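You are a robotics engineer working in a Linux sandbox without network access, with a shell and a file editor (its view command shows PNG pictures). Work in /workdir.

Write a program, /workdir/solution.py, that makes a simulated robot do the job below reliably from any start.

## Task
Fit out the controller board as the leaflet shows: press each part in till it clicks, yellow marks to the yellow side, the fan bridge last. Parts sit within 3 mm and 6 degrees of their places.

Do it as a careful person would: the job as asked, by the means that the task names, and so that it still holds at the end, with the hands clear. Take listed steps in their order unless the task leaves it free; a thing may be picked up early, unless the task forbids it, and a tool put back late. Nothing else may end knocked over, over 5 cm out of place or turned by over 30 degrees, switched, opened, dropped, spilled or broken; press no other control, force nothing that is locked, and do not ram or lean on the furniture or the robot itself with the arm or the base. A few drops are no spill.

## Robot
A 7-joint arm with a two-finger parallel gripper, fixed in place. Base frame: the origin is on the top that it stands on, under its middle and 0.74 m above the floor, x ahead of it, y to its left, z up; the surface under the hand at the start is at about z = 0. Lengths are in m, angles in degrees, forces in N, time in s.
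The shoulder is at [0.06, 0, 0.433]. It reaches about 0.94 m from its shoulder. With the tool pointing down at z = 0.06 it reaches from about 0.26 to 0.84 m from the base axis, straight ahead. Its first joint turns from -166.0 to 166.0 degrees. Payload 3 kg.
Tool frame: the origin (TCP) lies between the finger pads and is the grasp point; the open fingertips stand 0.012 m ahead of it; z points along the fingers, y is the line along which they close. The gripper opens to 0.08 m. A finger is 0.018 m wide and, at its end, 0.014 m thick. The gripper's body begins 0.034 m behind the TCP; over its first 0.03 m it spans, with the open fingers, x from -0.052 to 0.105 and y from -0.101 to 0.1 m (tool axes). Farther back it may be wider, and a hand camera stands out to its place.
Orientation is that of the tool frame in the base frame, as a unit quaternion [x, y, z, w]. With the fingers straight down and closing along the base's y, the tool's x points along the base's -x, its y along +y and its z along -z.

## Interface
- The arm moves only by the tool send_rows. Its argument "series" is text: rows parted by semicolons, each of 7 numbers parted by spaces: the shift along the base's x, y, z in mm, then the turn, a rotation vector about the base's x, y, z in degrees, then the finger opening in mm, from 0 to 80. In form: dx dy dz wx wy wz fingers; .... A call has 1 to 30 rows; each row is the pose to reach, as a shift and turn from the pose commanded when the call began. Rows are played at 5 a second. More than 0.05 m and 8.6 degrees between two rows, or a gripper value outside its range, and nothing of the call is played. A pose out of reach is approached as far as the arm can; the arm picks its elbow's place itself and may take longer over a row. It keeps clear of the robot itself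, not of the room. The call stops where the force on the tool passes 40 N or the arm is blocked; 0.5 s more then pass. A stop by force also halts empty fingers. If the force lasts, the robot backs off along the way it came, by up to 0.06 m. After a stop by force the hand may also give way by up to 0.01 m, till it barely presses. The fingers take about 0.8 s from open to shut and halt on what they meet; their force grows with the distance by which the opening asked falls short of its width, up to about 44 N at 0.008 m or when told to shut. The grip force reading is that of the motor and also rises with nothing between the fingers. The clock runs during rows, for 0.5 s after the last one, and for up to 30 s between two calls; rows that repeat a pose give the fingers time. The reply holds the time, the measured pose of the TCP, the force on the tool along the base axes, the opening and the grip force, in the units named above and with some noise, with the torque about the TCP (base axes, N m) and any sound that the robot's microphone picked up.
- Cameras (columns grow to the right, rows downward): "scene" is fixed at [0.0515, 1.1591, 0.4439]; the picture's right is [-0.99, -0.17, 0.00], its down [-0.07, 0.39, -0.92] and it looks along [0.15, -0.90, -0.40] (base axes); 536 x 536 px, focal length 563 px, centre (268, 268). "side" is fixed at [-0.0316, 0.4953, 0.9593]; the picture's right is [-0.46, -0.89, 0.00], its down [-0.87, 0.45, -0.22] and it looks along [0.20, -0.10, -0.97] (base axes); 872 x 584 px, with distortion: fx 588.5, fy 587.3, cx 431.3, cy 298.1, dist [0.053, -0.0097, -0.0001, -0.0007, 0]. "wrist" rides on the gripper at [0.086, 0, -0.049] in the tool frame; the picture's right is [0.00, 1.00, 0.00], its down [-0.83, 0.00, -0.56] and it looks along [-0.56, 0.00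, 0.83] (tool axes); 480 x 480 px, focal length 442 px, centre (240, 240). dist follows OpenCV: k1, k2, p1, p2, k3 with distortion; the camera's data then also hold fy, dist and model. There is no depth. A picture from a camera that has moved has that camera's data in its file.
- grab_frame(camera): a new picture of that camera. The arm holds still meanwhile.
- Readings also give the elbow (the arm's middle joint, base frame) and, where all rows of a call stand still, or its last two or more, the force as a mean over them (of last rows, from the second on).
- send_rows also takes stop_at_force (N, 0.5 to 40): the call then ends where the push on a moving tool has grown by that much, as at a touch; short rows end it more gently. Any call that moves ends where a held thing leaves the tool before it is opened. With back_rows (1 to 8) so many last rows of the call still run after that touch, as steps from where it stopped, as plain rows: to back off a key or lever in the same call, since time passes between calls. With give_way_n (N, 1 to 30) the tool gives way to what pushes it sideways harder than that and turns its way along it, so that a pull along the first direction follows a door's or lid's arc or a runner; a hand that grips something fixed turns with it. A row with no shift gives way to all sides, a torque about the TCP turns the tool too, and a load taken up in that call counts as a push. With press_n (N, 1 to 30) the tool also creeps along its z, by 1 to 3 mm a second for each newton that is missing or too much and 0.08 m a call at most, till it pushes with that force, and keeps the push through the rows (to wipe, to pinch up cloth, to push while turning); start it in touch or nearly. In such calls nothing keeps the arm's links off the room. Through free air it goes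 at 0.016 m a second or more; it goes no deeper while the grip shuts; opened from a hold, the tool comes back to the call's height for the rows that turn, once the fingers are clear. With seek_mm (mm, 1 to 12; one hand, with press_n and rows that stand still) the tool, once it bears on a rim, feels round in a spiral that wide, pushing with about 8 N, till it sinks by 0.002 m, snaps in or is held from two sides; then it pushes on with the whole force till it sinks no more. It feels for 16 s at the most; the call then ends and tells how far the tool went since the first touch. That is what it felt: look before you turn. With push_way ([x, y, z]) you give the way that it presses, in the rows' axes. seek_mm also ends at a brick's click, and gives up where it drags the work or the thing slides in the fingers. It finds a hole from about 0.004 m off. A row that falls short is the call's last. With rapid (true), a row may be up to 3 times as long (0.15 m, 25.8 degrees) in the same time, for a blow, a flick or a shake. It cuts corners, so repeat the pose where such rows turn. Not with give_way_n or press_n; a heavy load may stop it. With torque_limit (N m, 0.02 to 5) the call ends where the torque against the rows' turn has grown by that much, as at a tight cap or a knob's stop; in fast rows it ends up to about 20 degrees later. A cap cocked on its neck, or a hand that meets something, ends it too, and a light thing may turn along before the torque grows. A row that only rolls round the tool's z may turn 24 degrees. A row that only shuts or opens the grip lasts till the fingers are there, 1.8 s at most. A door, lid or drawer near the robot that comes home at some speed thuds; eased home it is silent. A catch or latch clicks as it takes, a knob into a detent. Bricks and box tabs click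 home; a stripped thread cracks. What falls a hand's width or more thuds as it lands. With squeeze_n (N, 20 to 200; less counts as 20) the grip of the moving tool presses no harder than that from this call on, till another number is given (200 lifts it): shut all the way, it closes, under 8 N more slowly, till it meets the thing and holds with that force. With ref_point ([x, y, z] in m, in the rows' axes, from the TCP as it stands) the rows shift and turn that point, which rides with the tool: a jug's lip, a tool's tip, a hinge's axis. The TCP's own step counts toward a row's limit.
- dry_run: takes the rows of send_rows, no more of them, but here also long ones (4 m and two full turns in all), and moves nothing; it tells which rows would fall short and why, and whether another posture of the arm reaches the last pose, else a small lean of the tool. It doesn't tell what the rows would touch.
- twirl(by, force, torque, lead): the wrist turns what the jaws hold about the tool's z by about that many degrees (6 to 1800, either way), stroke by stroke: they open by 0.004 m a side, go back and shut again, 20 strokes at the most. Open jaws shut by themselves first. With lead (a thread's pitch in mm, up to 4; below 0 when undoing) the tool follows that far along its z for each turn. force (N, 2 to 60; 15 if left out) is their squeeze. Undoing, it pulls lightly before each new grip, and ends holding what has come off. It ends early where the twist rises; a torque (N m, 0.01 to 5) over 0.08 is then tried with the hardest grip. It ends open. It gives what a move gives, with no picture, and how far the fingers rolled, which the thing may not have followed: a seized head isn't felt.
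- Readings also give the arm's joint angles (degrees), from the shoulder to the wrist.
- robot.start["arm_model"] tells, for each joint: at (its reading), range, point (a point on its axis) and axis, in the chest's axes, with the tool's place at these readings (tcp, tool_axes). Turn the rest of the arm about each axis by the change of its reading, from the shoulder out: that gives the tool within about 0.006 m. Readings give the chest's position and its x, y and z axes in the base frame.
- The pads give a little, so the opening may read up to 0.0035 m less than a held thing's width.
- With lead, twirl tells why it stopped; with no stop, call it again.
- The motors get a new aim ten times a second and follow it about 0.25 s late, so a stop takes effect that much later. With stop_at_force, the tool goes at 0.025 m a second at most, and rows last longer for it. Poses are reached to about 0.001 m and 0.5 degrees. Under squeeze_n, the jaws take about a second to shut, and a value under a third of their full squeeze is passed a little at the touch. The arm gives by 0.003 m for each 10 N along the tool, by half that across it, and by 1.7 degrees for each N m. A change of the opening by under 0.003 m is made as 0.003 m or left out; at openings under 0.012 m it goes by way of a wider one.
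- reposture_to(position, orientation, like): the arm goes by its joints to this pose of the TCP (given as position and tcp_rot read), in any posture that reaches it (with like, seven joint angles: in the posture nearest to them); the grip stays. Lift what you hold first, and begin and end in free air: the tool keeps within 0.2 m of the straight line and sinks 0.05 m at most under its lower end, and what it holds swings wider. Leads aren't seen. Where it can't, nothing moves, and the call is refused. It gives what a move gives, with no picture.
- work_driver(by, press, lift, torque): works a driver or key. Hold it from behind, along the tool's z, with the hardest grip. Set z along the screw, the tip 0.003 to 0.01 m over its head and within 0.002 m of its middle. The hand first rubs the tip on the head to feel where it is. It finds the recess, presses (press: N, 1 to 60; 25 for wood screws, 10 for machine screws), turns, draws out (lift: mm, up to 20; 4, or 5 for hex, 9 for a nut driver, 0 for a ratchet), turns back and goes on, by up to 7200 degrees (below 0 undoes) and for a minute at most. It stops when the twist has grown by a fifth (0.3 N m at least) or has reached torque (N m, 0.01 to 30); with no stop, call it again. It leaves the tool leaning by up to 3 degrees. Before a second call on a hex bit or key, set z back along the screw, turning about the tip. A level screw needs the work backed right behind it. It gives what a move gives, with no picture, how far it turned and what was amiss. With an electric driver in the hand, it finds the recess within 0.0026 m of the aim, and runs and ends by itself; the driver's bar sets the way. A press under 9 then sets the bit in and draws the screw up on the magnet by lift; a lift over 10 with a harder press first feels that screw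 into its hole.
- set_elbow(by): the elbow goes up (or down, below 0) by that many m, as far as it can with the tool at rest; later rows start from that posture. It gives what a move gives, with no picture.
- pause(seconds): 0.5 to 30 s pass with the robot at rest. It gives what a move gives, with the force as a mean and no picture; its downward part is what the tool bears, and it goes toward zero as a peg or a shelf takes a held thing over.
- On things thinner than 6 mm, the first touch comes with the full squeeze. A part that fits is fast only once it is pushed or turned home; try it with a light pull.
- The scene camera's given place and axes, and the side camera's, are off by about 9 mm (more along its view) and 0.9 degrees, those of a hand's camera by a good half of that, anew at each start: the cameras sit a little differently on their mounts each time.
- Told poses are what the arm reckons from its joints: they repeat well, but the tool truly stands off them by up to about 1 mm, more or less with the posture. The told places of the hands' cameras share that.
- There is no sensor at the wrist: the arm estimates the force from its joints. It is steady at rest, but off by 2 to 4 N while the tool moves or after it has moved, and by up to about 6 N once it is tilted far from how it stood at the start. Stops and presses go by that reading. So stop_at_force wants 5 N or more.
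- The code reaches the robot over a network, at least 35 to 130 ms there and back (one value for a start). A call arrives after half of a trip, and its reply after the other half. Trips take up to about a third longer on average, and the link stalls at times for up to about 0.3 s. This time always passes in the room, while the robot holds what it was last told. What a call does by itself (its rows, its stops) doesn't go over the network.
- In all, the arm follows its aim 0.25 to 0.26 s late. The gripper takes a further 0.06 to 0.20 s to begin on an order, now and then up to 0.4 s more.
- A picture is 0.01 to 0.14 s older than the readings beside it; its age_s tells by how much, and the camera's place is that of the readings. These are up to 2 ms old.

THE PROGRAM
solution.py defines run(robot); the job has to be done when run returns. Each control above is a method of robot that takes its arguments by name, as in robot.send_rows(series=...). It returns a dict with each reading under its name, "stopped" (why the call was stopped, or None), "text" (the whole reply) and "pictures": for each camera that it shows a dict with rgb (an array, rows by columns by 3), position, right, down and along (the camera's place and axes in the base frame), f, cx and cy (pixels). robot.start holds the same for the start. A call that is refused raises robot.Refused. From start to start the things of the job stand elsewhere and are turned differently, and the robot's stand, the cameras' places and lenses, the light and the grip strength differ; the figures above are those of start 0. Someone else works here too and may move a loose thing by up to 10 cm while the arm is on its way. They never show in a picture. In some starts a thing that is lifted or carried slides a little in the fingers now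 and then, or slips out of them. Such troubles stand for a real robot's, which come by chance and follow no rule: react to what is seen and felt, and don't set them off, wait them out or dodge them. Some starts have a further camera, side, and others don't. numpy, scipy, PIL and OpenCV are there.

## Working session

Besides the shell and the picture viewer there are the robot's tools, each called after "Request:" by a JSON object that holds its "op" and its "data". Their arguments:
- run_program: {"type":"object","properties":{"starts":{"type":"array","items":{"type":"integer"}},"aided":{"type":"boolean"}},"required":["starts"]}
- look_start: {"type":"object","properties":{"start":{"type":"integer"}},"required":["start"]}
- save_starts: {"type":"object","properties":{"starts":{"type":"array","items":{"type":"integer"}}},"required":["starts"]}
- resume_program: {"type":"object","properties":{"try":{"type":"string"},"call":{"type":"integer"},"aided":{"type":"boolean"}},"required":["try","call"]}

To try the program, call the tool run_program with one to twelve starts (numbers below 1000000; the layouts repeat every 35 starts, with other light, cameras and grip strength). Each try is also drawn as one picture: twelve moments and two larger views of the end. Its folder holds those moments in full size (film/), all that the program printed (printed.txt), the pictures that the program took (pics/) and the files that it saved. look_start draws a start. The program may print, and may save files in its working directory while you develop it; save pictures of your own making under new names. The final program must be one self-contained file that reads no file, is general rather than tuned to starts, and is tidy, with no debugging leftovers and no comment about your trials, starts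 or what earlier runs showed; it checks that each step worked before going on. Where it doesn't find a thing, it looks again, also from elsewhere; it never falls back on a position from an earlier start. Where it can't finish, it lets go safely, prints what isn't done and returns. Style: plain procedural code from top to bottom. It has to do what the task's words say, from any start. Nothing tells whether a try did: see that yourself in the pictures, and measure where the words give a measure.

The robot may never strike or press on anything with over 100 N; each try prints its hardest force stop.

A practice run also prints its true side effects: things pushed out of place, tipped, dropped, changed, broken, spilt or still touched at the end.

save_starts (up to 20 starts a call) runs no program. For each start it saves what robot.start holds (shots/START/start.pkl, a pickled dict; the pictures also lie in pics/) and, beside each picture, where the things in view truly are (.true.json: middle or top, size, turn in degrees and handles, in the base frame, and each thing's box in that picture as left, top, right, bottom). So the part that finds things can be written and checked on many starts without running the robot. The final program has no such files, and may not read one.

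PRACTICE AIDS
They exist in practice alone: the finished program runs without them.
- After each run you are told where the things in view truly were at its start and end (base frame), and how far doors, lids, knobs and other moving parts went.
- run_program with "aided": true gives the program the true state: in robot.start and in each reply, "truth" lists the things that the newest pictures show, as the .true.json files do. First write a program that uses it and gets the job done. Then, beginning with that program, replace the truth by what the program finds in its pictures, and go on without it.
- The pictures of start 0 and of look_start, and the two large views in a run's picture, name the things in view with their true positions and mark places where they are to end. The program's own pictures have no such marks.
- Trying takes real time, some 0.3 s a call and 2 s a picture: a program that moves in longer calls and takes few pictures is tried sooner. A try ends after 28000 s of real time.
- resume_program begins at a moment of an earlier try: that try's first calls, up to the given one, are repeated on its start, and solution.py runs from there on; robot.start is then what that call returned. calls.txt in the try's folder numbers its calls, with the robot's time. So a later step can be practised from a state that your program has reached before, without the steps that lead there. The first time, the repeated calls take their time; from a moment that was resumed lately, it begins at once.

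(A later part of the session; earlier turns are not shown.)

```bash
cd /workdir && wc -l src/*.py dev/*.py && cat dev/build.sh && cat dev/trace.py && cat src/s1*.py src/s2*.py
```

```text
   142 src/s1_geometry.py
   162 src/s2_models.py
   202 src/s3_arm.py
   111 src/s4_edges.py
   142 src/s5_pictures.py
   100 src/s6_colours.py
   270 src/s7_search.py
   177 src/s8_plans.py
   212 src/s9_actions.py
    33 dev/ba.py
    39 dev/base0.py
    74 dev/base1.py
    50 dev/c1.py
    46 dev/col1.py
     9 dev/crop.py
    15 dev/e1.py
    23 dev/e2.py
    18 dev/e3.py
    26 dev/e4.py
    20 dev/e5.py
     7 dev/e6.py
     9 dev/e7.py
    21 dev/e8.py
    37 dev/io_.py
    37 dev/lib.py
    36 dev/m2.py
    49 dev/m3.py
    10 dev/m4.py
    32 dev/m5.py
    34 dev/m_board.py
    16 dev/mock.py
    16 dev/mock0.py
     5 dev/mont.py
    19 dev/parts_m.py
     9 dev/pm2.py
    14 dev/pm3.py
    11 dev/t1.py
     7 dev/t2.py
    11 dev/t3.py
     6 dev/t4.py
    18 dev/t5.py
    18 dev/t6.py
    20 dev/t7.py
    27 dev/t8.py
    18 dev/t9.py
     4 dev/tiles.py
    31 dev/trace.py
   103 dev/vis0.py
  2496 total
#!/bin/bash
cd /workdir
if [ "$1" = final ]; then cat src/s*.py | grep -v '#D$' > solution.py; else cat src/s*.py dev/trace.py > solution.py; fi
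python -m py_compile solution.py && wc -l solution.py


LOG, TILES = open('log.txt', 'w'), []
def note(*items):
    print(*items, file=LOG, flush=True)
def where(T):
    d = invert(world.board) @ T
    return '(%.1f %.1f %.1f) tilt %.0f' % (*d[:3, 3], tilt_of(d))
def describe(plan):
    B = invert(world.board); a, b = B @ plan.pick, B @ plan.place
    st = lambda T: (180 - tilt_of(T)) * np.sign(T[2, 0] + 1e-9)
    return '%s w%.0f o%.0f c%.1f pick %+.0f place %+.0f at %s' % (plan.purpose, plan.width, plan.opening, plan.cost, st(a), st(b), where(plan.goal))
def keep(views, part, tag):
    for p in views:
        size = 200; c = apply(seen_from(p, part.pose), part.kind.middle); half = part.kind.radius * 1.25 * p.focal / max(c[2], 30); o = project(p, c) - half; sc = size / 2 / half
        im = (255 * (np.clip(p.image, 0, 255)[..., ::-1] / 255.) ** 0.7).astype(np.uint8)
        im = cv2.warpAffine(im, np.float32([[sc, 0, (0.5 - o[0]) * sc - 0.5], [0, sc, (0.5 - o[1]) * sc - 0.5]]), (size, size), flags=cv2.INTER_CUBIC)
        for q in visible_edges(part.kind.model, p, seen_from(p, part.pose))[1]:
            cv2.circle(im, tuple(np.round(((q - o + 0.5) * sc - 0.5) * 16).astype(int)), 6, (255, 0, 255), -1, cv2.LINE_AA, 4)
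        s = '%d %s %.0f' % (len(TILES), tag, world.reply['time_s'])
        cv2.putText(im, s, (2, 12), 0, 0.42, (0, 0, 0), 3); cv2.putText(im, s, (2, 12), 0, 0.42, (255, 255, 255), 1)
        cv2.imwrite('tile%03d.jpg' % len(TILES), im); TILES.append(tag)
_run = run
def run(robot):
    import time, traceback, pickle
    np.set_printoptions(precision=2, suppress=True, linewidth=200)
    try:
        _run(robot)
    except Exception:
        traceback.print_exc(file=LOG); print('CRASH', traceback.format_exc()[-300:])
    print('seated', sum(p.seated for p in world.parts), 'cpu %.0f' % time.process_time()); LOG.flush()
"""Fit out the controller board: find the loose parts, stand them up, press them in, fan bridge last.

Lengths are in mm and angles in degrees. Poses are 4 x 4 matrices, often in stacks. The board frame has its origin on
the table under the middle of the controller, x along its lettering and z up. A part's frame has its origin in the
middle of the face that meets the socket, with the pins along -z and the yellow mark towards -y.
"""
from types import SimpleNamespace as Record

import cv2
import numpy as np
from scipy.spatial.transform import Rotation

cv2.setNumThreads(1)


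# ---------------------------------------------------------------------------------------------------------- geometry

def turn(vector):
    """Rotation matrices of rotation vectors."""
    flat = np.radians(np.reshape(vector, (-1, 3)))
    return Rotation.from_rotvec(flat).as_matrix().reshape(np.shape(vector) + (3,))


def turn_vector(matrix):
    return Rotation.from_matrix(matrix[..., :3, :3]).as_rotvec(degrees=True)


def pose(rotation=np.eye(3), position=(0, 0, 0)):
    position = np.asarray(position, float)
    out = np.zeros(np.broadcast_shapes(rotation.shape[:-2], position.shape[:-1]) + (4, 4))
    out[..., :3, :3], out[..., :3, 3], out[..., 3, 3] = rotation, position, 1
    return out


def shift(x=0, y=0, z=0):
    return pose(position=np.stack(np.broadcast_arrays(x, y, z), -1))


def spin(x=0, y=0, z=0):
    return pose(turn(np.stack(np.broadcast_arrays(x, y, z), -1)))


def nudge(step):
    """The pose of a shift followed by a rotation vector."""
    return pose(turn(step[..., 3:6]), step[..., :3])


def invert(frame):
    back = np.swapaxes(frame[..., :3, :3], -1, -2)
    return pose(back, -(back @ frame[..., :3, 3:])[..., 0])


def apply(frame, points):
    return np.asarray(points, float) @ np.swapaxes(frame[..., :3, :3], -1, -2) + (
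        frame[..., None, :3, 3] if np.ndim(points) > 1 else frame[..., :3, 3])


def length(vectors):
    return np.linalg.norm(vectors, axis=-1)


def angle_between(first, second):
    trace = (first[..., :3, :3] * second[..., :3, :3]).sum((-1, -2))
    return np.degrees(np.arccos(np.clip((trace - 1) / 2, -1, 1)))


def tilt_of(frames):
    """The angle of the frames' z axes from straight up."""
    return np.degrees(np.arccos(np.clip(frames[..., 2, 2], -1, 1)))


def grid(*axes):
    """All combinations of the given values, one flat array for each argument."""
    return [values.ravel() for values in np.meshgrid(*axes, indexing='ij')]


def sphere_points(count):
    height = 1 - (2 * np.arange(count) + 1) / count
    around = np.arange(count) * np.pi * (3 - 5 ** 0.5)
    return np.c_[np.sqrt(1 - height ** 2) * np.cos(around), np.sqrt(1 - height ** 2) * np.sin(around), height]


def frame_along(direction):
    """Rotations whose z axes are the given unit vectors."""
    across = np.cross(direction, [0.36, 0.48, 0.8])
    across /= length(across)[..., None]
    return np.stack([across, np.cross(direction, across), direction], -1)


CORNERS = np.stack(grid((-1, 1), (-1, 1), (-1, 1)), 1)


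def solids(limits, frame=np.eye(4)):
    """Boxes given as (x from, x to, y from, y to, z from, z to) in a frame, as their poses and half sizes."""
    limits = np.reshape(limits, (-1, 3, 2)).astype(float)
    return frame @ pose(position=limits.mean(2)), (limits[..., 1] - limits[..., 0]) / 2


def joined(*groups):
    return tuple(np.concatenate(items) for items in zip(*groups))


def box_corners(group):
    return apply(group[0], CORNERS * group[1][:, None])


def separation(first, first_half, second, second_half):
    """The widest gap between pairs of boxes along their separating axes; below zero where they overlap."""
    axes = np.swapaxes(first[:, :3, :3], 1, 2)
    cosine, offset = axes @ second[:, :3, :3], (axes @ (second - first)[:, :3, 3:])[..., 0]
    size, a, b = abs(cosine), [1, 2, 0], [2, 0, 1]
    own = abs(offset) - first_half - (size * second_half[:, None]).sum(2)
    other = abs((offset[..., None] * cosine).sum(1)) - (first_half[..., None] * size).sum(1) - second_half
    crossed = (abs(offset[:, b, None] * cosine[:, a] - offset[:, a, None] * cosine[:, b])
               - first_half[:, a, None] * size[:, b] - first_half[:, b, None] * size[:, a]
               - second_half[:, None, a] * size[:, :, b] - second_half[:, None, b] * size[:, :, a])
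    sine = np.sqrt(np.maximum(1 - cosine ** 2, 1e-9))
    crossed = np.where(sine > 0.03, crossed / sine, -1e9).max((1, 2))
    return np.maximum(np.maximum(own.max(1), other.max(1)), crossed)


def clearance(frames, body, obstacles, enough=10.0):
    """For each frame, the least gap between the body's boxes in that frame and the obstacles, up to enough."""
    gaps, back = np.full(len(frames), float(enough)), invert(obstacles[0])

    def distances(points, which):
        return length(np.maximum(abs(apply(back[which], points)) - obstacles[1][which, None], 0))

    for box, half in zip(*body):
        live, reach = np.nonzero(gaps > -1)[0], length(half) + enough
        for chunk in np.array_split(live, len(live) // 1000 + 1) if len(live) else []:
            placed = frames[chunk] @ box
            middle = placed[:, :3, 3].mean(0, keepdims=True)
            around = np.nonzero(distances(middle, slice(None))[:, 0] < reach + length(placed[:, :3, 3] - middle).max())[0]
            near, index = np.nonzero(distances(placed[:, :3, 3], around) < reach)
            near = around[near]
            height = (abs(placed[index, 2, :3]) * half).sum(1) + (abs(back[near, :3, 2]) * obstacles[1][near]).sum(1)
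            level = abs(placed[index, 2, 3] - obstacles[0][near, 2, 3]) < height + enough
            near, index = near[level], index[level]
            halves = np.broadcast_to(half, (len(index), 3))
            np.minimum.at(gaps, chunk[index], separation(placed[index], halves, obstacles[0][near], obstacles[1][near]))
    return gaps


# -------------------------------------------------------------------------------------- the board and parts as boxes

# Colours relative to the kit's beige: the pale and the full end of each in (log red/green, log blue/green), the
# scatter about that line, and the mean and scatter of log brightness.
COLOURS = {'blue': (-0.17, 0.38, -0.78, 0.72, 0.10, -0.5, 0.6), 'red': (0.25, 0.08, 1.2, 0, 0.06, -0.5, 0.6),
           'green': (-0.3, -0.12, -0.75, -0.38, 0.05, -0.5, 0.5), 'purple': (0.08, 0.3, 0.33, 0.8, 0.05, -0.5, 0.6),
           'orange': (0.3, -0.2, 0.6, -0.58, 0.06, -0.3, 0.5), 'yellow': (0.05, -0.3, 0.13, -1.1, 0.06, -0.4, 0.55),
           'gold': (0.03, -0.15, 0.17, -0.7, 0.07, -0.5, 0.7), 'navy': (-0.1, 0.27, -0.28, 0.58, 0.06, -0.9, 0.4),
           'white': (-0.05, 0.1, 0, 0, 0.05, 0, 0.45), 'black': (-0.05, 0.1, 0, -0.02, 0.05, -1.1, 0.35),
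           'slate': (-0.07, 0.13, -0.09, 0.16, 0.025, -0.65, 0.33), 'metal': (-0.06, 0.12, -0.03, 0.08, 0.04, -0.1, 0.7),
           'paper': (-0.04, 0.08, -0.03, 0.06, 0.025, 0.15, 0.25), 'kit': (-0.01, 0.01, 0, -0.01, 0.025, -0.1, 0.33),
           'table': (-0.08, 0.12, -0.09, 0.15, 0.025, -0.1, 0.22), 'dark': (-0.06, 0.13, -0.03, 0.08, 0.035, -0.75, 0.45),
           'pcb': (-0.2, -0.02, -0.65, -0.24, 0.05, -0.5, 0.4), 'label': (-0.05, 0.1, -0.03, 0.06, 0.04, 0, 0.7)}
COLOUR_NAMES = list(COLOURS)


def box(colour, size_x, size_y, bottom, top, x=0.0, y=0.0, sharp=True):
    """A coloured box; one that isn't sharp stands in for a round shape, whose edges are not looked for."""
    limits = (x - size_x / 2, x + size_x / 2, y - size_y / 2, y + size_y / 2, bottom, top)
    return Record(colour=colour, limits=limits, sharp=sharp)


def module(board, top, size_x, size_y, row, pins, pitch):
    """A small circuit board with a yellow edge and two rows of pins."""
    return ([box(board, size_x, size_y, 2.5, 4.1), box('yellow', size_x + 0.2, 2.6, 2.5, 4.3, y=1.2 - size_y / 2),
             box('yellow', pins * pitch + 0.5 * (pins > 8), 2.5, 0, 2.5, y=-row),
             box('black', pins * pitch + 0.5 * (pins > 8), 2.5, 0, 2.5, y=row)] + top
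            + [box('gold', 0.6, 0.6, -6, 0, (i - (pins - 1) / 2) * pitch, y) for i in range(pins) for y in (-row, row)])


def driver(colour):
    sink = [box(colour, 14, 11.2, 4.1, 6.8, y=0.3)]
    sink += [box(colour, 1.25, 11.2, 6.8, 16, (i - 2.5) * 2.55, 0.3) for i in range(6)]
    return Record(boxes=module('white', sink, 20.2, 15.3, 6.35, 8, 2.54), sign=colour, keyed=True, tipping=14,
                  body=[(-7, 7, -5.2, 5.4, 4.1, 16), (-10.1, 10.1, -7.6, 7.6, 0, 4.1)],
                  pins=[(-9.2, 9.2, -6.7, 6.7, -6, 0)], sides=(103,), ends=(105,))


def fuse(colour):
    boxes = [box(colour, 18.8, 4.7, 0, 10.8), box(colour, 19, 5.4, 10.8, 12.7)]
    return Record(boxes=boxes + [box('metal', 5.2, 0.6, -6.6, 0, x) for x in (-4.65, 4.65)], sign=colour, keyed=False,
                  tipping=None, body=[(-9.5, 9.5, -2.5, 2.5, 0, 12.7)], pins=[(-7.3, 7.3, -0.3, 0.3, -6.6, 0)],
                  sides=(90,), ends=(90,))


def relay():
    blades = [box('gold', 4.9, 0.6, -7.2, 0, x, y) for x in (-4.8, 4.8) for y in (-4.5, 4.5)]
    return Record(boxes=[box('slate', 22.8, 15.5, 0, 21.9)] + blades, sign='slate', keyed=False, tipping=4,
                  body=[(-11.5, 11.5, -7.8, 7.8, 0, 22)], pins=[(-7.3, 7.3, -4.8, 4.8, -7.2, 0)], sides=(90,), ends=(90,))


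def radio():
    return Record(boxes=module('navy', [box('metal', 19.6, 15.5, 4.1, 9.8, y=1)], 24.8, 21.8, 9.5, 10, 2.2),
                  sign='yellow', keyed=True, tipping=20, pins=[(-10.2, 10.2, -9.8, 9.8, -6, 0)], sides=(90,), ends=(90,),
                  body=[(-9.8, 9.8, -6.8, 8.8, 4.1, 9.8), (-12.4, 12.4, -10.9, 10.9, 0, 4.1)])


def plug():
    boxes = [box('green', 20.6, 13.1, 0, 13.9), box('green', 17.7, 5.7, -6.8, 0),
             box('yellow', 20, 2.7, 13.5, 14.2, y=-5.25)]
    return Record(boxes=boxes, sign='green', keyed=True, tipping=4, body=[(-10.3, 10.3, -6.5, 6.5, 0, 14)],
                  pins=[(-8.9, 8.9, -2.9, 2.9, -6.8, 0)], sides=(90,), ends=(90,))


def memory_stick():
    boxes = [box('purple', 16.3, 7.6, 0, 26.7), box('metal', 12, 4.5, -8, 0),
             box('yellow', 12, 2.7, 17.1, 27.1, y=-2.75)]
    return Record(boxes=boxes, sign='purple', keyed=True, tipping=None, body=[(-8.4, 8.4, -4, 4, 0, 27)],
                  pins=[(-6, 6, -2.3, 2.3, -8, 0)], sides=(90,), ends=(90,))


def bridge():
    boxes = [box('black', 39.8, 39.8, 13, 23.5), box('orange', 41, 41, 9.2, 12.9, sharp=False)]
    for side in (-1, 1):
        boxes += [box('orange', 79, 17.9, 9.2, 13, side * 59.5), box('orange', 12, 12, 0, 9.2, side * 92, sharp=False),
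                  box('orange', 5, 5, -8, 0, side * 92, sharp=False)]
    return Record(boxes=boxes, sign='orange', keyed=False, tipping=None, sides=(50, 106), ends=(),
                  body=[(-20, 20, -20, 20, 13, 23.5), (-99, 99, -9, 9, 9, 13), (-13, 13, -23, 23, 9, 13),
                        (-19, 19, -19, 19, 9, 13), (-99, -85, -7, 7, 0, 9), (85, 99, -7, 7, 0, 9)],
                  pins=[(-95, -89, -3, 3, -8, 0), (89, 95, -3, 3, -8, 0)])


# A kind's sign is the colour that it is found by, and tipping the lean from which it still settles on its pins. Sides
# and ends are the tilts at which it lies on a long side or on an end.
KINDS = {'blue driver': driver('blue'), 'red driver': driver('red'), 'red fuse': fuse('red'), 'blue fuse': fuse('blue'),
         'radio': radio(), 'relay': relay(), 'memory stick': memory_stick(), 'plug': plug(), 'fan bridge': bridge()}

# The leaflet's steps in their order: the part and the middle of its seat.
STEPS = [('blue driver', -60, 32, 34.6), ('blue driver', -20, 32, 34.6), ('blue driver', 20, 32, 34.6),
         ('red driver', 60, 32, 34.6), ('red fuse', -70, -8, 34.6), ('blue fuse', -28, -8, 34.6),
         ('radio', 68, -10, 34.6), ('relay', 18, -10, 34.6), ('memory stick', 52, -48, 34.6),
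         ('plug', -68, -46, 34.6), ('plug', -24, -46, 34.6), ('fan bridge', 0, 32, 46)]

# Sockets: colour, size, size of a slot, the slots' offsets. The kit's holders are 5 mm larger and have the same slots.
SOCKETS = {'blue driver': ('dark', 25, 19.2, 20.6, 2.8, (-6.35, 6.35)),
           'red driver': ('dark', 25, 19.2, 20.6, 2.8, (-6.35, 6.35)),
           'red fuse': ('red', 22, 9, 16.4, 2.8, (0,)), 'blue fuse': ('blue', 22, 9, 16.4, 2.8, (0,)),
           'radio': ('dark', 27, 25.6, 22.6, 2.8, (-9.5, 9.5)), 'relay': ('dark', 25, 18, 16.4, 2.8, (-4.5, 4.5)),
           'memory stick': ('white', 18.2, 10.4, 14, 6.2, (0,)), 'plug': ('green', 24, 13, 20, 7.6, (0,))}
HOLDERS = [('blue driver', -255, -55), ('blue driver', -205, -55), ('blue driver', -155, -55), ('red driver', -255, 5),
           ('red fuse', -205, 5), ('blue fuse', -155, 5), ('relay', 155, 5), ('radio', 210, 5), ('plug', 155, -55),
           ('plug', 210, -55), ('memory stick', 262, -25)]
KIT_TOP, HOLDER_TOP, PCB_TOP = 12, 21.8, 25.6


def board_boxes():
    """The kit and the empty controller, from the bottom up."""
    boxes = [box('kit', 600, 220, 0, KIT_TOP, y=10), box('label', 122, 15, KIT_TOP, KIT_TOP + 0.1, y=-87, sharp=False)]
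    for x, y in zip(*grid((-1, 1), (-1, 1))):
        boxes += [box('orange', 23, 5, KIT_TOP, 20, x * 101.5, y * 72.5, sharp=False),
                  box('orange', 5, 20, KIT_TOP, 20, x * 110.5, y * 65, sharp=False)]
    boxes += [box('dark', 14, 14, KIT_TOP, HOLDER_TOP, x, 94, sharp=False) for x in (-277, -93)]
    for name, x, y in HOLDERS:
        _, size_x, size_y, slot_x, slot_y, rows = SOCKETS[name]
        boxes.append(box('dark', size_x + 5, size_y + 5, KIT_TOP, HOLDER_TOP, x, y))
        boxes += [box('black', slot_x, slot_y - 0.2, HOLDER_TOP - 0.1, HOLDER_TOP + 0.02, x, y + row) for row in rows]
    boxes += [box('metal', 216, 140, KIT_TOP, PCB_TOP - 0.2, sharp=False), box('pcb', 204, 126, PCB_TOP - 0.2, PCB_TOP)]
    for name, x, y, top in STEPS[:-1]:
        colour, size_x, size_y, slot_x, slot_y, rows = SOCKETS[name]
        keyed = KINDS[name].keyed
        if 'driver' in name:
            boxes.append(box(KINDS[name].sign, size_x + 6, size_y + 6, PCB_TOP, PCB_TOP + 0.1, x, y, sharp=False))
        boxes.append(box(colour, size_x, size_y, PCB_TOP, top, x, y))
        boxes += [box('black', slot_x, slot_y, top - 0.1, top + 0.02, x, y + row)
                  for row in rows if row >= 0 or not keyed]
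        if keyed:
            boxes.append(box('yellow', slot_x + 0.2, 2.5, PCB_TOP + 1, top + 0.1, x, y - size_y / 2 + 1.15))
    return boxes + [box('dark', 14, 14, PCB_TOP, 46, x, 32, sharp=False) for x in (-92, 92)]


def make_model(boxes, spacing):
    """Boxes as arrays, with points along their edges."""
    limits = np.array([item.limits for item in boxes], float)
    low, high = limits[:, 0::2], limits[:, 1::2]
    owners, points, ways = [], [], []
    for index, axis, first, second in zip(*grid(np.arange(len(boxes)), (0, 1, 2), (0, 1), (0, 1))):
        size = np.roll(high[index] - low[index], -axis)
        if boxes[index].sharp and size[0] > 1.4 and (first or size[1] > 0.3) and (second or size[2] > 0.3):
            count = max(1, round(size[0] / spacing / (1 + size[0] / 150)))
            share = np.c_[(np.arange(count) + 0.5) / count, np.full(count, first), np.full(count, second)]
            points.append(low[index] + np.roll(share * size, axis, 1))
            owners += [index] * count
            ways += [axis] * count
    return Record(low=low, high=high, colours=np.array([COLOUR_NAMES.index(item.colour) for item in boxes]),
                  edges=np.vstack(points), owners=np.array(owners), ways=np.eye(3)[ways],
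                  corners=box_corners(solids(limits)))


def cast(model, origins, rays):
    """How far along each ray the model is met, which box (-1 for none), and the axis of the face."""
    steep = (1 / np.where(abs(rays) < 1e-9, 1e-9, rays)).astype(np.float32).T[..., None]
    origins = np.atleast_2d(origins).T[..., None]
    first = (model.low.T[:, None] - origins).astype(np.float32) * steep
    second = (model.high.T[:, None] - origins).astype(np.float32) * steep
    entries = np.minimum(first, second)
    entry = entries.max(0)
    entry[(entry > np.maximum(first, second).min(0)) | (entry <= 0)] = 1e9
    each, nearest = np.arange(len(entry)), entry.argmin(1)
    distance = entry[each, nearest]
    return distance, np.where(distance < 1e9, nearest, -1), entries[:, each, nearest].argmax(0)
```

```bash
cd /workdir && cat src/s3*.py src/s4*.py
```

```text
# --------------------------------------------------------------------------------------------------- arm and obstacles

world = Record()
CAMERA = pose(np.array([[0, 1, 0], [-0.8265, 0, -0.563], [-0.563, 0, 0.8265]]).T, (85.1, 0, -48.4))
HAND_BODY = solids([(-22, 22, -102, 102, -104, -34), (-32, 32, -102, 102, -104, -60), (-53, -20, -19, 19, -95, -46.3),
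                    (70, 99.5, -18, 18, -70, -53), (20, 105, -18, 18, -110, -62), (-65, 65, -75, 75, -160, -104),
                    (-58, 58, -58, 58, -290, -160)])
STAND = solids([(-202, 145, -140, 220, 53, 102), (-100, 140, -65, 65, 100, 500), (-100, 115, -103, 103, 100, 500)])
TABLE = solids([(-2000, 2000, -2000, 2000, -100, 0)])


def fingers(opening):
    half = opening / 2
    return solids([(-9, 9, half, half + 15, -7, 12), (-9, 9, -half - 15, -half, -7, 12),
                   (-11, 11, half + 5, half + 26, -34, -7), (-11, 11, -half - 26, -half - 5, -34, -7)])


def hand(opening):
    return joined(fingers(opening), HAND_BODY)


def part_solids(part, frame=None):
    return solids(part.kind.body + part.kind.pins, part.pose if frame is None else frame)


def obstacles(without=None):
    """Everything that the hand has to keep clear of, in the base frame."""
    return joined(TABLE, STAND, *world.furniture, *[part_solids(part) for part in world.parts if part is not without])


def tool_pose(heading, tilt):
    """The tool pointing down with its camera towards the heading, then tilted so that the camera rises."""
    return spin(z=heading) @ spin(180) @ spin(y=tilt)


def forward(joints):
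    """Tool poses for rows of joint angles, with the joints' points and axes."""
    arm, frame, points, axes = world.arm, pose(position=np.zeros((len(joints), 3))), [], []
    for angles, point, axis in zip((joints - arm.at).T, arm.points, arm.axes):
        points.append(apply(frame, point))
        axes.append(frame[:, :3, :3] @ axis)
        rotation = turn(angles[:, None] * axis)
        frame = frame @ pose(rotation, point - rotation @ point)
    return frame @ arm.tool, np.stack(points, 1), np.stack(axes, 1)


def inverse(targets):
    """Joint angles for tool poses, with the elbow up as far as the joints allow, and whether each pose is reached."""
    bearing = np.degrees(np.arctan2(targets[:, 1, 3], targets[:, 0, 3] - world.arm.points[0, 0]))
    heading = np.degrees(np.arctan2(targets[:, 1, 0] + targets[:, 0, 1], targets[:, 0, 0] - targets[:, 1, 1]))
    joints = np.tile([0, 25, 0, 120, 0, 55, 0.0], (len(targets), 1))
    joints[:, 0], joints[:, 6] = bearing, (405 - heading + bearing) % 360 - 225
    low, high = world.arm.range.T + [[3], [-3]]
    for step in range(36):
        frames, points, axes = forward(joints)
        error = np.c_[(targets - frames)[:, :3, 3] / 5, turn_vector(targets @ invert(frames))]
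        error *= np.minimum(1, 25 / (length(error)[:, None] + 1e-9))
        slopes = np.concatenate([np.radians(np.cross(axes, frames[:, None, :3, 3] - points)) / 5, axes], 2)
        free = slopes * np.where((joints <= low) | (joints >= high), 0.02, 1)[..., None]
        relax = -0.3 * joints * (np.arange(7) == 2) * (step < 27)
        wanted = error - (relax[..., None] * slopes).sum(1)
        change = free @ np.linalg.solve(np.swapaxes(free, 1, 2) @ slopes + 0.002 * np.eye(6), wanted[..., None])
        joints = np.clip(joints + relax + change[..., 0], low, high)
    return joints, length(error) < 0.1


def forearm_clearance(joints):
    _, points, _ = forward(joints)
    elbow, wrist = points[:, 3], points[:, 5]
    frames = pose(frame_along((elbow - wrist) / length(elbow - wrist)[:, None]), wrist)
    return clearance(frames, solids([(-65, 65, -65, 65, -65, 300)]), joined(TABLE, *world.furniture))


def reachable(targets):
    """Which tool poses the arm can take without its forearm meeting anything, and its joint angles there."""
    if not len(targets):
        return np.zeros(0, bool), np.zeros((0, 7))
    joints, reached = inverse(targets)
    return reached & (forearm_clearance(joints) > 5), joints


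def tool_now():
    return pose(Rotation.from_quat(world.reply['tcp_rot']).as_matrix(), 1000 * np.array(world.reply['position']))


def joints_now():
    return np.array(world.reply['joint angles'])


def rows_text(start, poses, opening):
    rows = np.c_[(poses - start)[:, :3, 3], turn_vector(poses @ invert(start)), np.full(len(poses), opening)]
    return ';'.join(' '.join(f'{value:.3f}' for value in row) for row in rows)


def follow(poses, opening=None, **options):
    """Takes the tool through the poses. False if a call was stopped or fell short."""
    start, world.opening = tool_now(), world.opening if opening is None else opening
    while len(poses):
        count = min(30, np.argmax(np.r_[angle_between(poses, start) > 170, True]))
        world.reply = world.robot.send_rows(series=rows_text(start, poses[:count], world.opening), **options)
        if world.reply['stopped'] or 'out of reach' in world.reply['text']:
            return False
        start, poses = poses[count - 1], poses[count:]
    return True


def straight(start, end, step=40.0):
    offset, rotation = (end - start)[:3, 3], turn_vector(end @ invert(start))
    count = max(1, int(np.ceil(max(length(offset) / step, length(rotation) / 7.5))))
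    share = np.arange(1, count + 1)[:, None] / count
    return pose(turn(share * rotation) @ start[:3, :3], start[:3, 3] + share * offset)


def move(target, step=40.0, opening=None, **options):
    return follow(straight(tool_now(), target, step), opening, **options)


def set_fingers(opening, **options):
    """Moves the fingers with the tool at rest and returns the opening that they come to."""
    follow(np.array([tool_now()] * 2), opening, **options)
    return 1000 * world.reply['gripper_width']


def swing(start, end, first, last):
    """The tool's way from start to end as the joints turn from first to last, no lower than its ends."""
    share = np.linspace(0, 1, 240)[:, None]
    joints = first + share * (last - first)
    frames = forward(joints)[0]
    frames[:, :3, 3] += (1 - share) * (start - frames[0])[:3, 3]
    frames[:, 2, 3] = np.maximum(frames[:, 2, 3], min(start[2, 3], end[2, 3]))
    effort = np.maximum(length(np.diff(frames[:, :3, 3], axis=0)) / 40, angle_between(frames[1:], frames[:-1]) / 6.8)
    count = max(1, int(np.ceil(effort.sum())))
    index = 1 + np.searchsorted(np.cumsum(effort), effort.sum() * np.arange(1, count) / count)
    return np.concatenate([frames[index], end[None]]), np.concatenate([joints[index], last[None]])


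def route(start, first, end, last, body):
    """A clear way between two poses: direct if possible, else raised or by way of a place high over the board."""
    blocks, best = obstacles(world.held), (-np.inf, None)
    for rise, inward in ((0, 0), (50, 0), (80, 0.4), (130, 0.3), (150, 0.7), (220, 1)):
        stops = np.array([start, end])
        stops[:, :3, 3] += inward * (world.board - stops)[:, :3, 3] * [1, 1, 0] + [0, 0, rise]
        stops[:, 2, 3] = np.minimum(stops[:, 2, 3], max(start[2, 3], end[2, 3], 300))
        if rise:
            joints, reached = inverse(stops)
            joints[:, 6] += 360 * np.round((np.array([first[6], last[6]]) - joints[:, 6]) / 360)
            if not reached.all():
                continue
            legs = [swing(start, stops[0], first, joints[0]), swing(*stops, *joints),
                    swing(stops[1], end, joints[1], last)]
        else:
            legs = [swing(start, end, first, last)]
        poses, joints = joined(*legs)
        gap = min(clearance(poses, body, blocks).min(), forearm_clearance(joints).min())
        if gap > best[0] + 1:
            best = gap, poses
        if gap > 8:
            break
    return best[1]


def travel(target, opening=None):
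    """Goes through free air to the target. False if the arm doesn't get there."""
    joints = inverse(target[None])[0][0]
    body = hand(max(world.opening, opening or 0))
    if world.held:
        body = joined(body, part_solids(world.held, world.held.in_hand))
    if follow(route(tool_now(), joints_now(), target, joints, body), opening):
        return True
    if not world.reply['stopped'] or 'blocked' in world.reply['stopped']:
        return repose(target, joints)
    return False


def repose(target, joints):
    """Takes the tool to a pose near by in the planned posture of the arm."""
    if length((target - tool_now())[:3, 3]) > 150 or angle_between(target, tool_now()) > 60:
        return False
    try:
        world.reply = world.robot.reposture_to(position=list(target[:3, 3] / 1000), like=list(joints),
                                               orientation=list(Rotation.from_matrix(target[:3, :3]).as_quat()))
    except world.robot.Refused:
        return False
    return not world.reply['stopped']


def in_reach(poses):
    """Asks the robot whether it can go through these poses from where it is."""
    return 'would fall short' not in world.robot.dry_run(series=rows_text(tool_now(), poses, world.opening))


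def connect(robot):
    model, chest = robot.start['arm_model'], 1000 * np.array(robot.start['chest position'])
    axes = np.array(model['axis'])
    world.arm = Record(at=np.array(model['at']), range=np.array(model['range']), axes=axes / length(axes)[:, None],
                       points=1000 * np.array(model['point']) + chest,
                       tool=pose(Rotation.from_matrix(np.array(model['tool_axes']).T).as_matrix(),
                                 1000 * np.array(model['tcp']) + chest))
    world.robot, world.reply, world.opening = robot, robot.start, 80
    world.board, world.camera_error, world.furniture, world.parts, world.held = tool_now(), np.eye(4), [], [], None


# ------------------------------------------------------------------------------------------- fitting models to edges

def project(picture, points):
    return points[..., :2] / np.maximum(points[..., 2:], 1) * picture.focal + picture.centre


def camera_of(picture):
    return picture.told @ world.camera_error


def seen_from(picture, frame):
    return invert(camera_of(picture)) @ frame


def paint(image, picture, boxes, value):
    """Fills the outlines of boxes, given by their corners in the camera's frame."""
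    for corners in boxes:
        ahead, behind = corners[corners[:, 2] > 10], corners[corners[:, 2] <= 10]
        if len(ahead):
            share = (ahead[:, None, 2:] - 10) / (ahead[:, None, 2:] - behind[:, 2:])
            cut = (ahead[:, None] + share * (behind - ahead[:, None])).reshape(-1, 3)
            outline = cv2.convexHull(np.round(project(picture, np.vstack([ahead, cut])) * 4).astype(np.int32))
            cv2.fillConvexPoly(image, outline, value, shift=2)


def visible_edges(model, picture, frame):
    """The edge points that should show in the picture: their numbers, pixels and normals."""
    points = apply(frame, model.edges)
    pixels = project(picture, points)
    column, row = np.clip(pixels, 0, len(picture.hidden) - 1).astype(int).T
    free = (points[:, 2] > 30) & (picture.hidden[row, column] == 0)
    if picture.relief is not None:
        free &= apply(camera_of(picture), points)[:, 2] > picture.relief[row, column]
    index = np.nonzero(free)[0]
    points, pixels = points[index], pixels[index]
    tangents = project(picture, points + 0.1 * model.ways[index] @ frame[:3, :3].T) - pixels
    normals = tangents[:, ::-1] * [1, -1] / (length(tangents)[:, None] + 1e-9)
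    sides = [np.c_[(pixels + side * normals - picture.centre) / picture.focal, np.ones(len(index))] @ frame[:3, :3]
             for side in (-0.7, 0.7)]
    depths, boxes, faces = np.stack([cast(model, invert(frame)[:3, 3], rays) for rays in sides], 1)
    colours = np.where(boxes < 0, -1, model.colours[boxes.astype(int)])
    differ = (colours[0] != colours[1]) | (faces[0] != faces[1]) | (abs(depths[0] - depths[1]) > 2)
    shown = (boxes == model.owners[index]).any(0) & (abs(depths.min(0) - points[:, 2]) < 1.4) & differ
    return index[shown], pixels[shown], normals[shown]


def match_edges(model, picture, frame, reach):
    """Looks across each of the model's edges, about reach pixels far, for the edge in the picture."""
    index, pixels, normals = visible_edges(model, picture, frame)
    if not len(index):
        return Record(picture=picture, points=np.zeros((0, 3)), pixels=pixels, normals=normals, weights=np.zeros(0))
    steps = np.arange(-np.ceil(2.5 * reach) - 1.5, np.ceil(2.5 * reach) + 1.6, 0.5)
    samples = (pixels[:, None] + steps[:, None] * normals[:, None]).astype(np.float32)
    profile = cv2.remap(picture.image, samples, None, cv2.INTER_LINEAR, borderMode=cv2.BORDER_REPLICATE)
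    slope = length(profile[:, 2:] - profile[:, :-2])
    strength = (slope / (slope + 0.06 * length(profile[:, 1:-1]) + 5))[:, 1:-1] ** 2
    peaks = (slope[:, 1:-1] >= slope[:, 2:]) & (slope[:, 1:-1] > slope[:, :-2])
    merit = peaks * strength * np.exp(-0.5 * (steps[2:-2] / reach) ** 2)
    each, best = np.arange(len(index)), merit.argmax(1)
    before, top, after = (slope[each, best + i] for i in range(3))
    offsets = steps[best + 2] + np.clip(0.25 * (before - after) / np.minimum(before - 2 * top + after, -1e-6), -1, 1)
    return Record(picture=picture, points=model.edges[index], pixels=pixels + offsets[:, None] * normals,
                  normals=normals, weights=strength[each, best] * (merit.max(1) > 0.01))


def solve(matches, frames_of, values, spread, reach):
    """One robust least-squares step. frames_of(values) gives the model's pose in each camera, and the values are
    expected within spread of zero. Returns the values and a quality from 0 to about 0.5."""
    def misses(trial):
        return np.concatenate([((project(m.picture, apply(frame, m.points)) - m.pixels) * m.normals).sum(1)
                               for m, frame in zip(matches, frames_of(trial))])

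    weights, miss = np.concatenate([m.weights for m in matches]), misses(values)
    slopes = np.stack([(misses(values + 1e-3 * unit) - miss) / 1e-3 for unit in np.eye(len(values))], 1)
    prior, step = np.asarray(spread, float) ** -2, np.zeros(len(values))
    for _ in range(4):
        trust = weights / (1 + ((miss + slopes @ step) / (0.6 * reach)) ** 2) ** 2 / reach
        step = -np.linalg.solve(slopes.T @ (trust[:, None] * slopes) + np.diag(prior),
                                slopes.T @ (trust * miss) + prior * values)
    return values + step, (weights * np.exp(-((miss + slopes @ step) / 1.0) ** 2)).sum() / (len(weights) + 10)


def fit_edges(model, pictures, frame, spread, reaches, pivot=np.eye(4)):
    """Moves a model about a pivot, by about spread in the pivot's axes, till its edges lie on those in the pictures."""
    seen, back = [seen_from(picture, frame @ pivot) for picture in pictures], invert(pivot)

    def frames_of(trial):
        return np.array(seen) @ (nudge(trial) @ back)

    values, quality = np.zeros(6), 0
    for reach in reaches:
        matches = [match_edges(model, picture, at, reach) for picture, at in zip(pictures, frames_of(values))]
        values, quality = solve(matches, frames_of, values, spread, reach)
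    return frame @ pivot @ nudge(values) @ back, quality


def slide_onto_edges(model, picture, frame, radius):
    """Slides a model across the picture, by up to radius pixels, to where its edges agree best with those seen."""
    across, down = (cv2.Sobel(picture.image, cv2.CV_32F, *order, scale=0.125) for order in ((1, 0), (0, 1)))
    tensor = np.dstack([(across * across).sum(2), (across * down).sum(2), (down * down).sum(2)])
    tensor /= (tensor[..., 0] + tensor[..., 2] + (0.06 * length(picture.image) + 5) ** 2)[..., None]
    tensor = np.pad(cv2.GaussianBlur(tensor, (0, 0), 1.2), ((radius, radius), (radius, radius), (0, 0)))
    seen = seen_from(picture, frame)
    _, pixels, normals = visible_edges(model, picture, seen)
    merit = np.zeros((2 * radius + 1, 2 * radius + 1))
    for (column, row), (x, y) in zip(np.round(pixels).astype(int), normals):
        merit += tensor[row:row + 2 * radius + 1, column:column + 2 * radius + 1] @ [x * x - y * y, 4 * x * y, y * y - x * x]
    row, column = np.degrees((np.array(np.unravel_index(merit.argmax(), merit.shape)) - radius) / picture.focal)
    return camera_of(picture) @ spin(-row, column) @ seen
```

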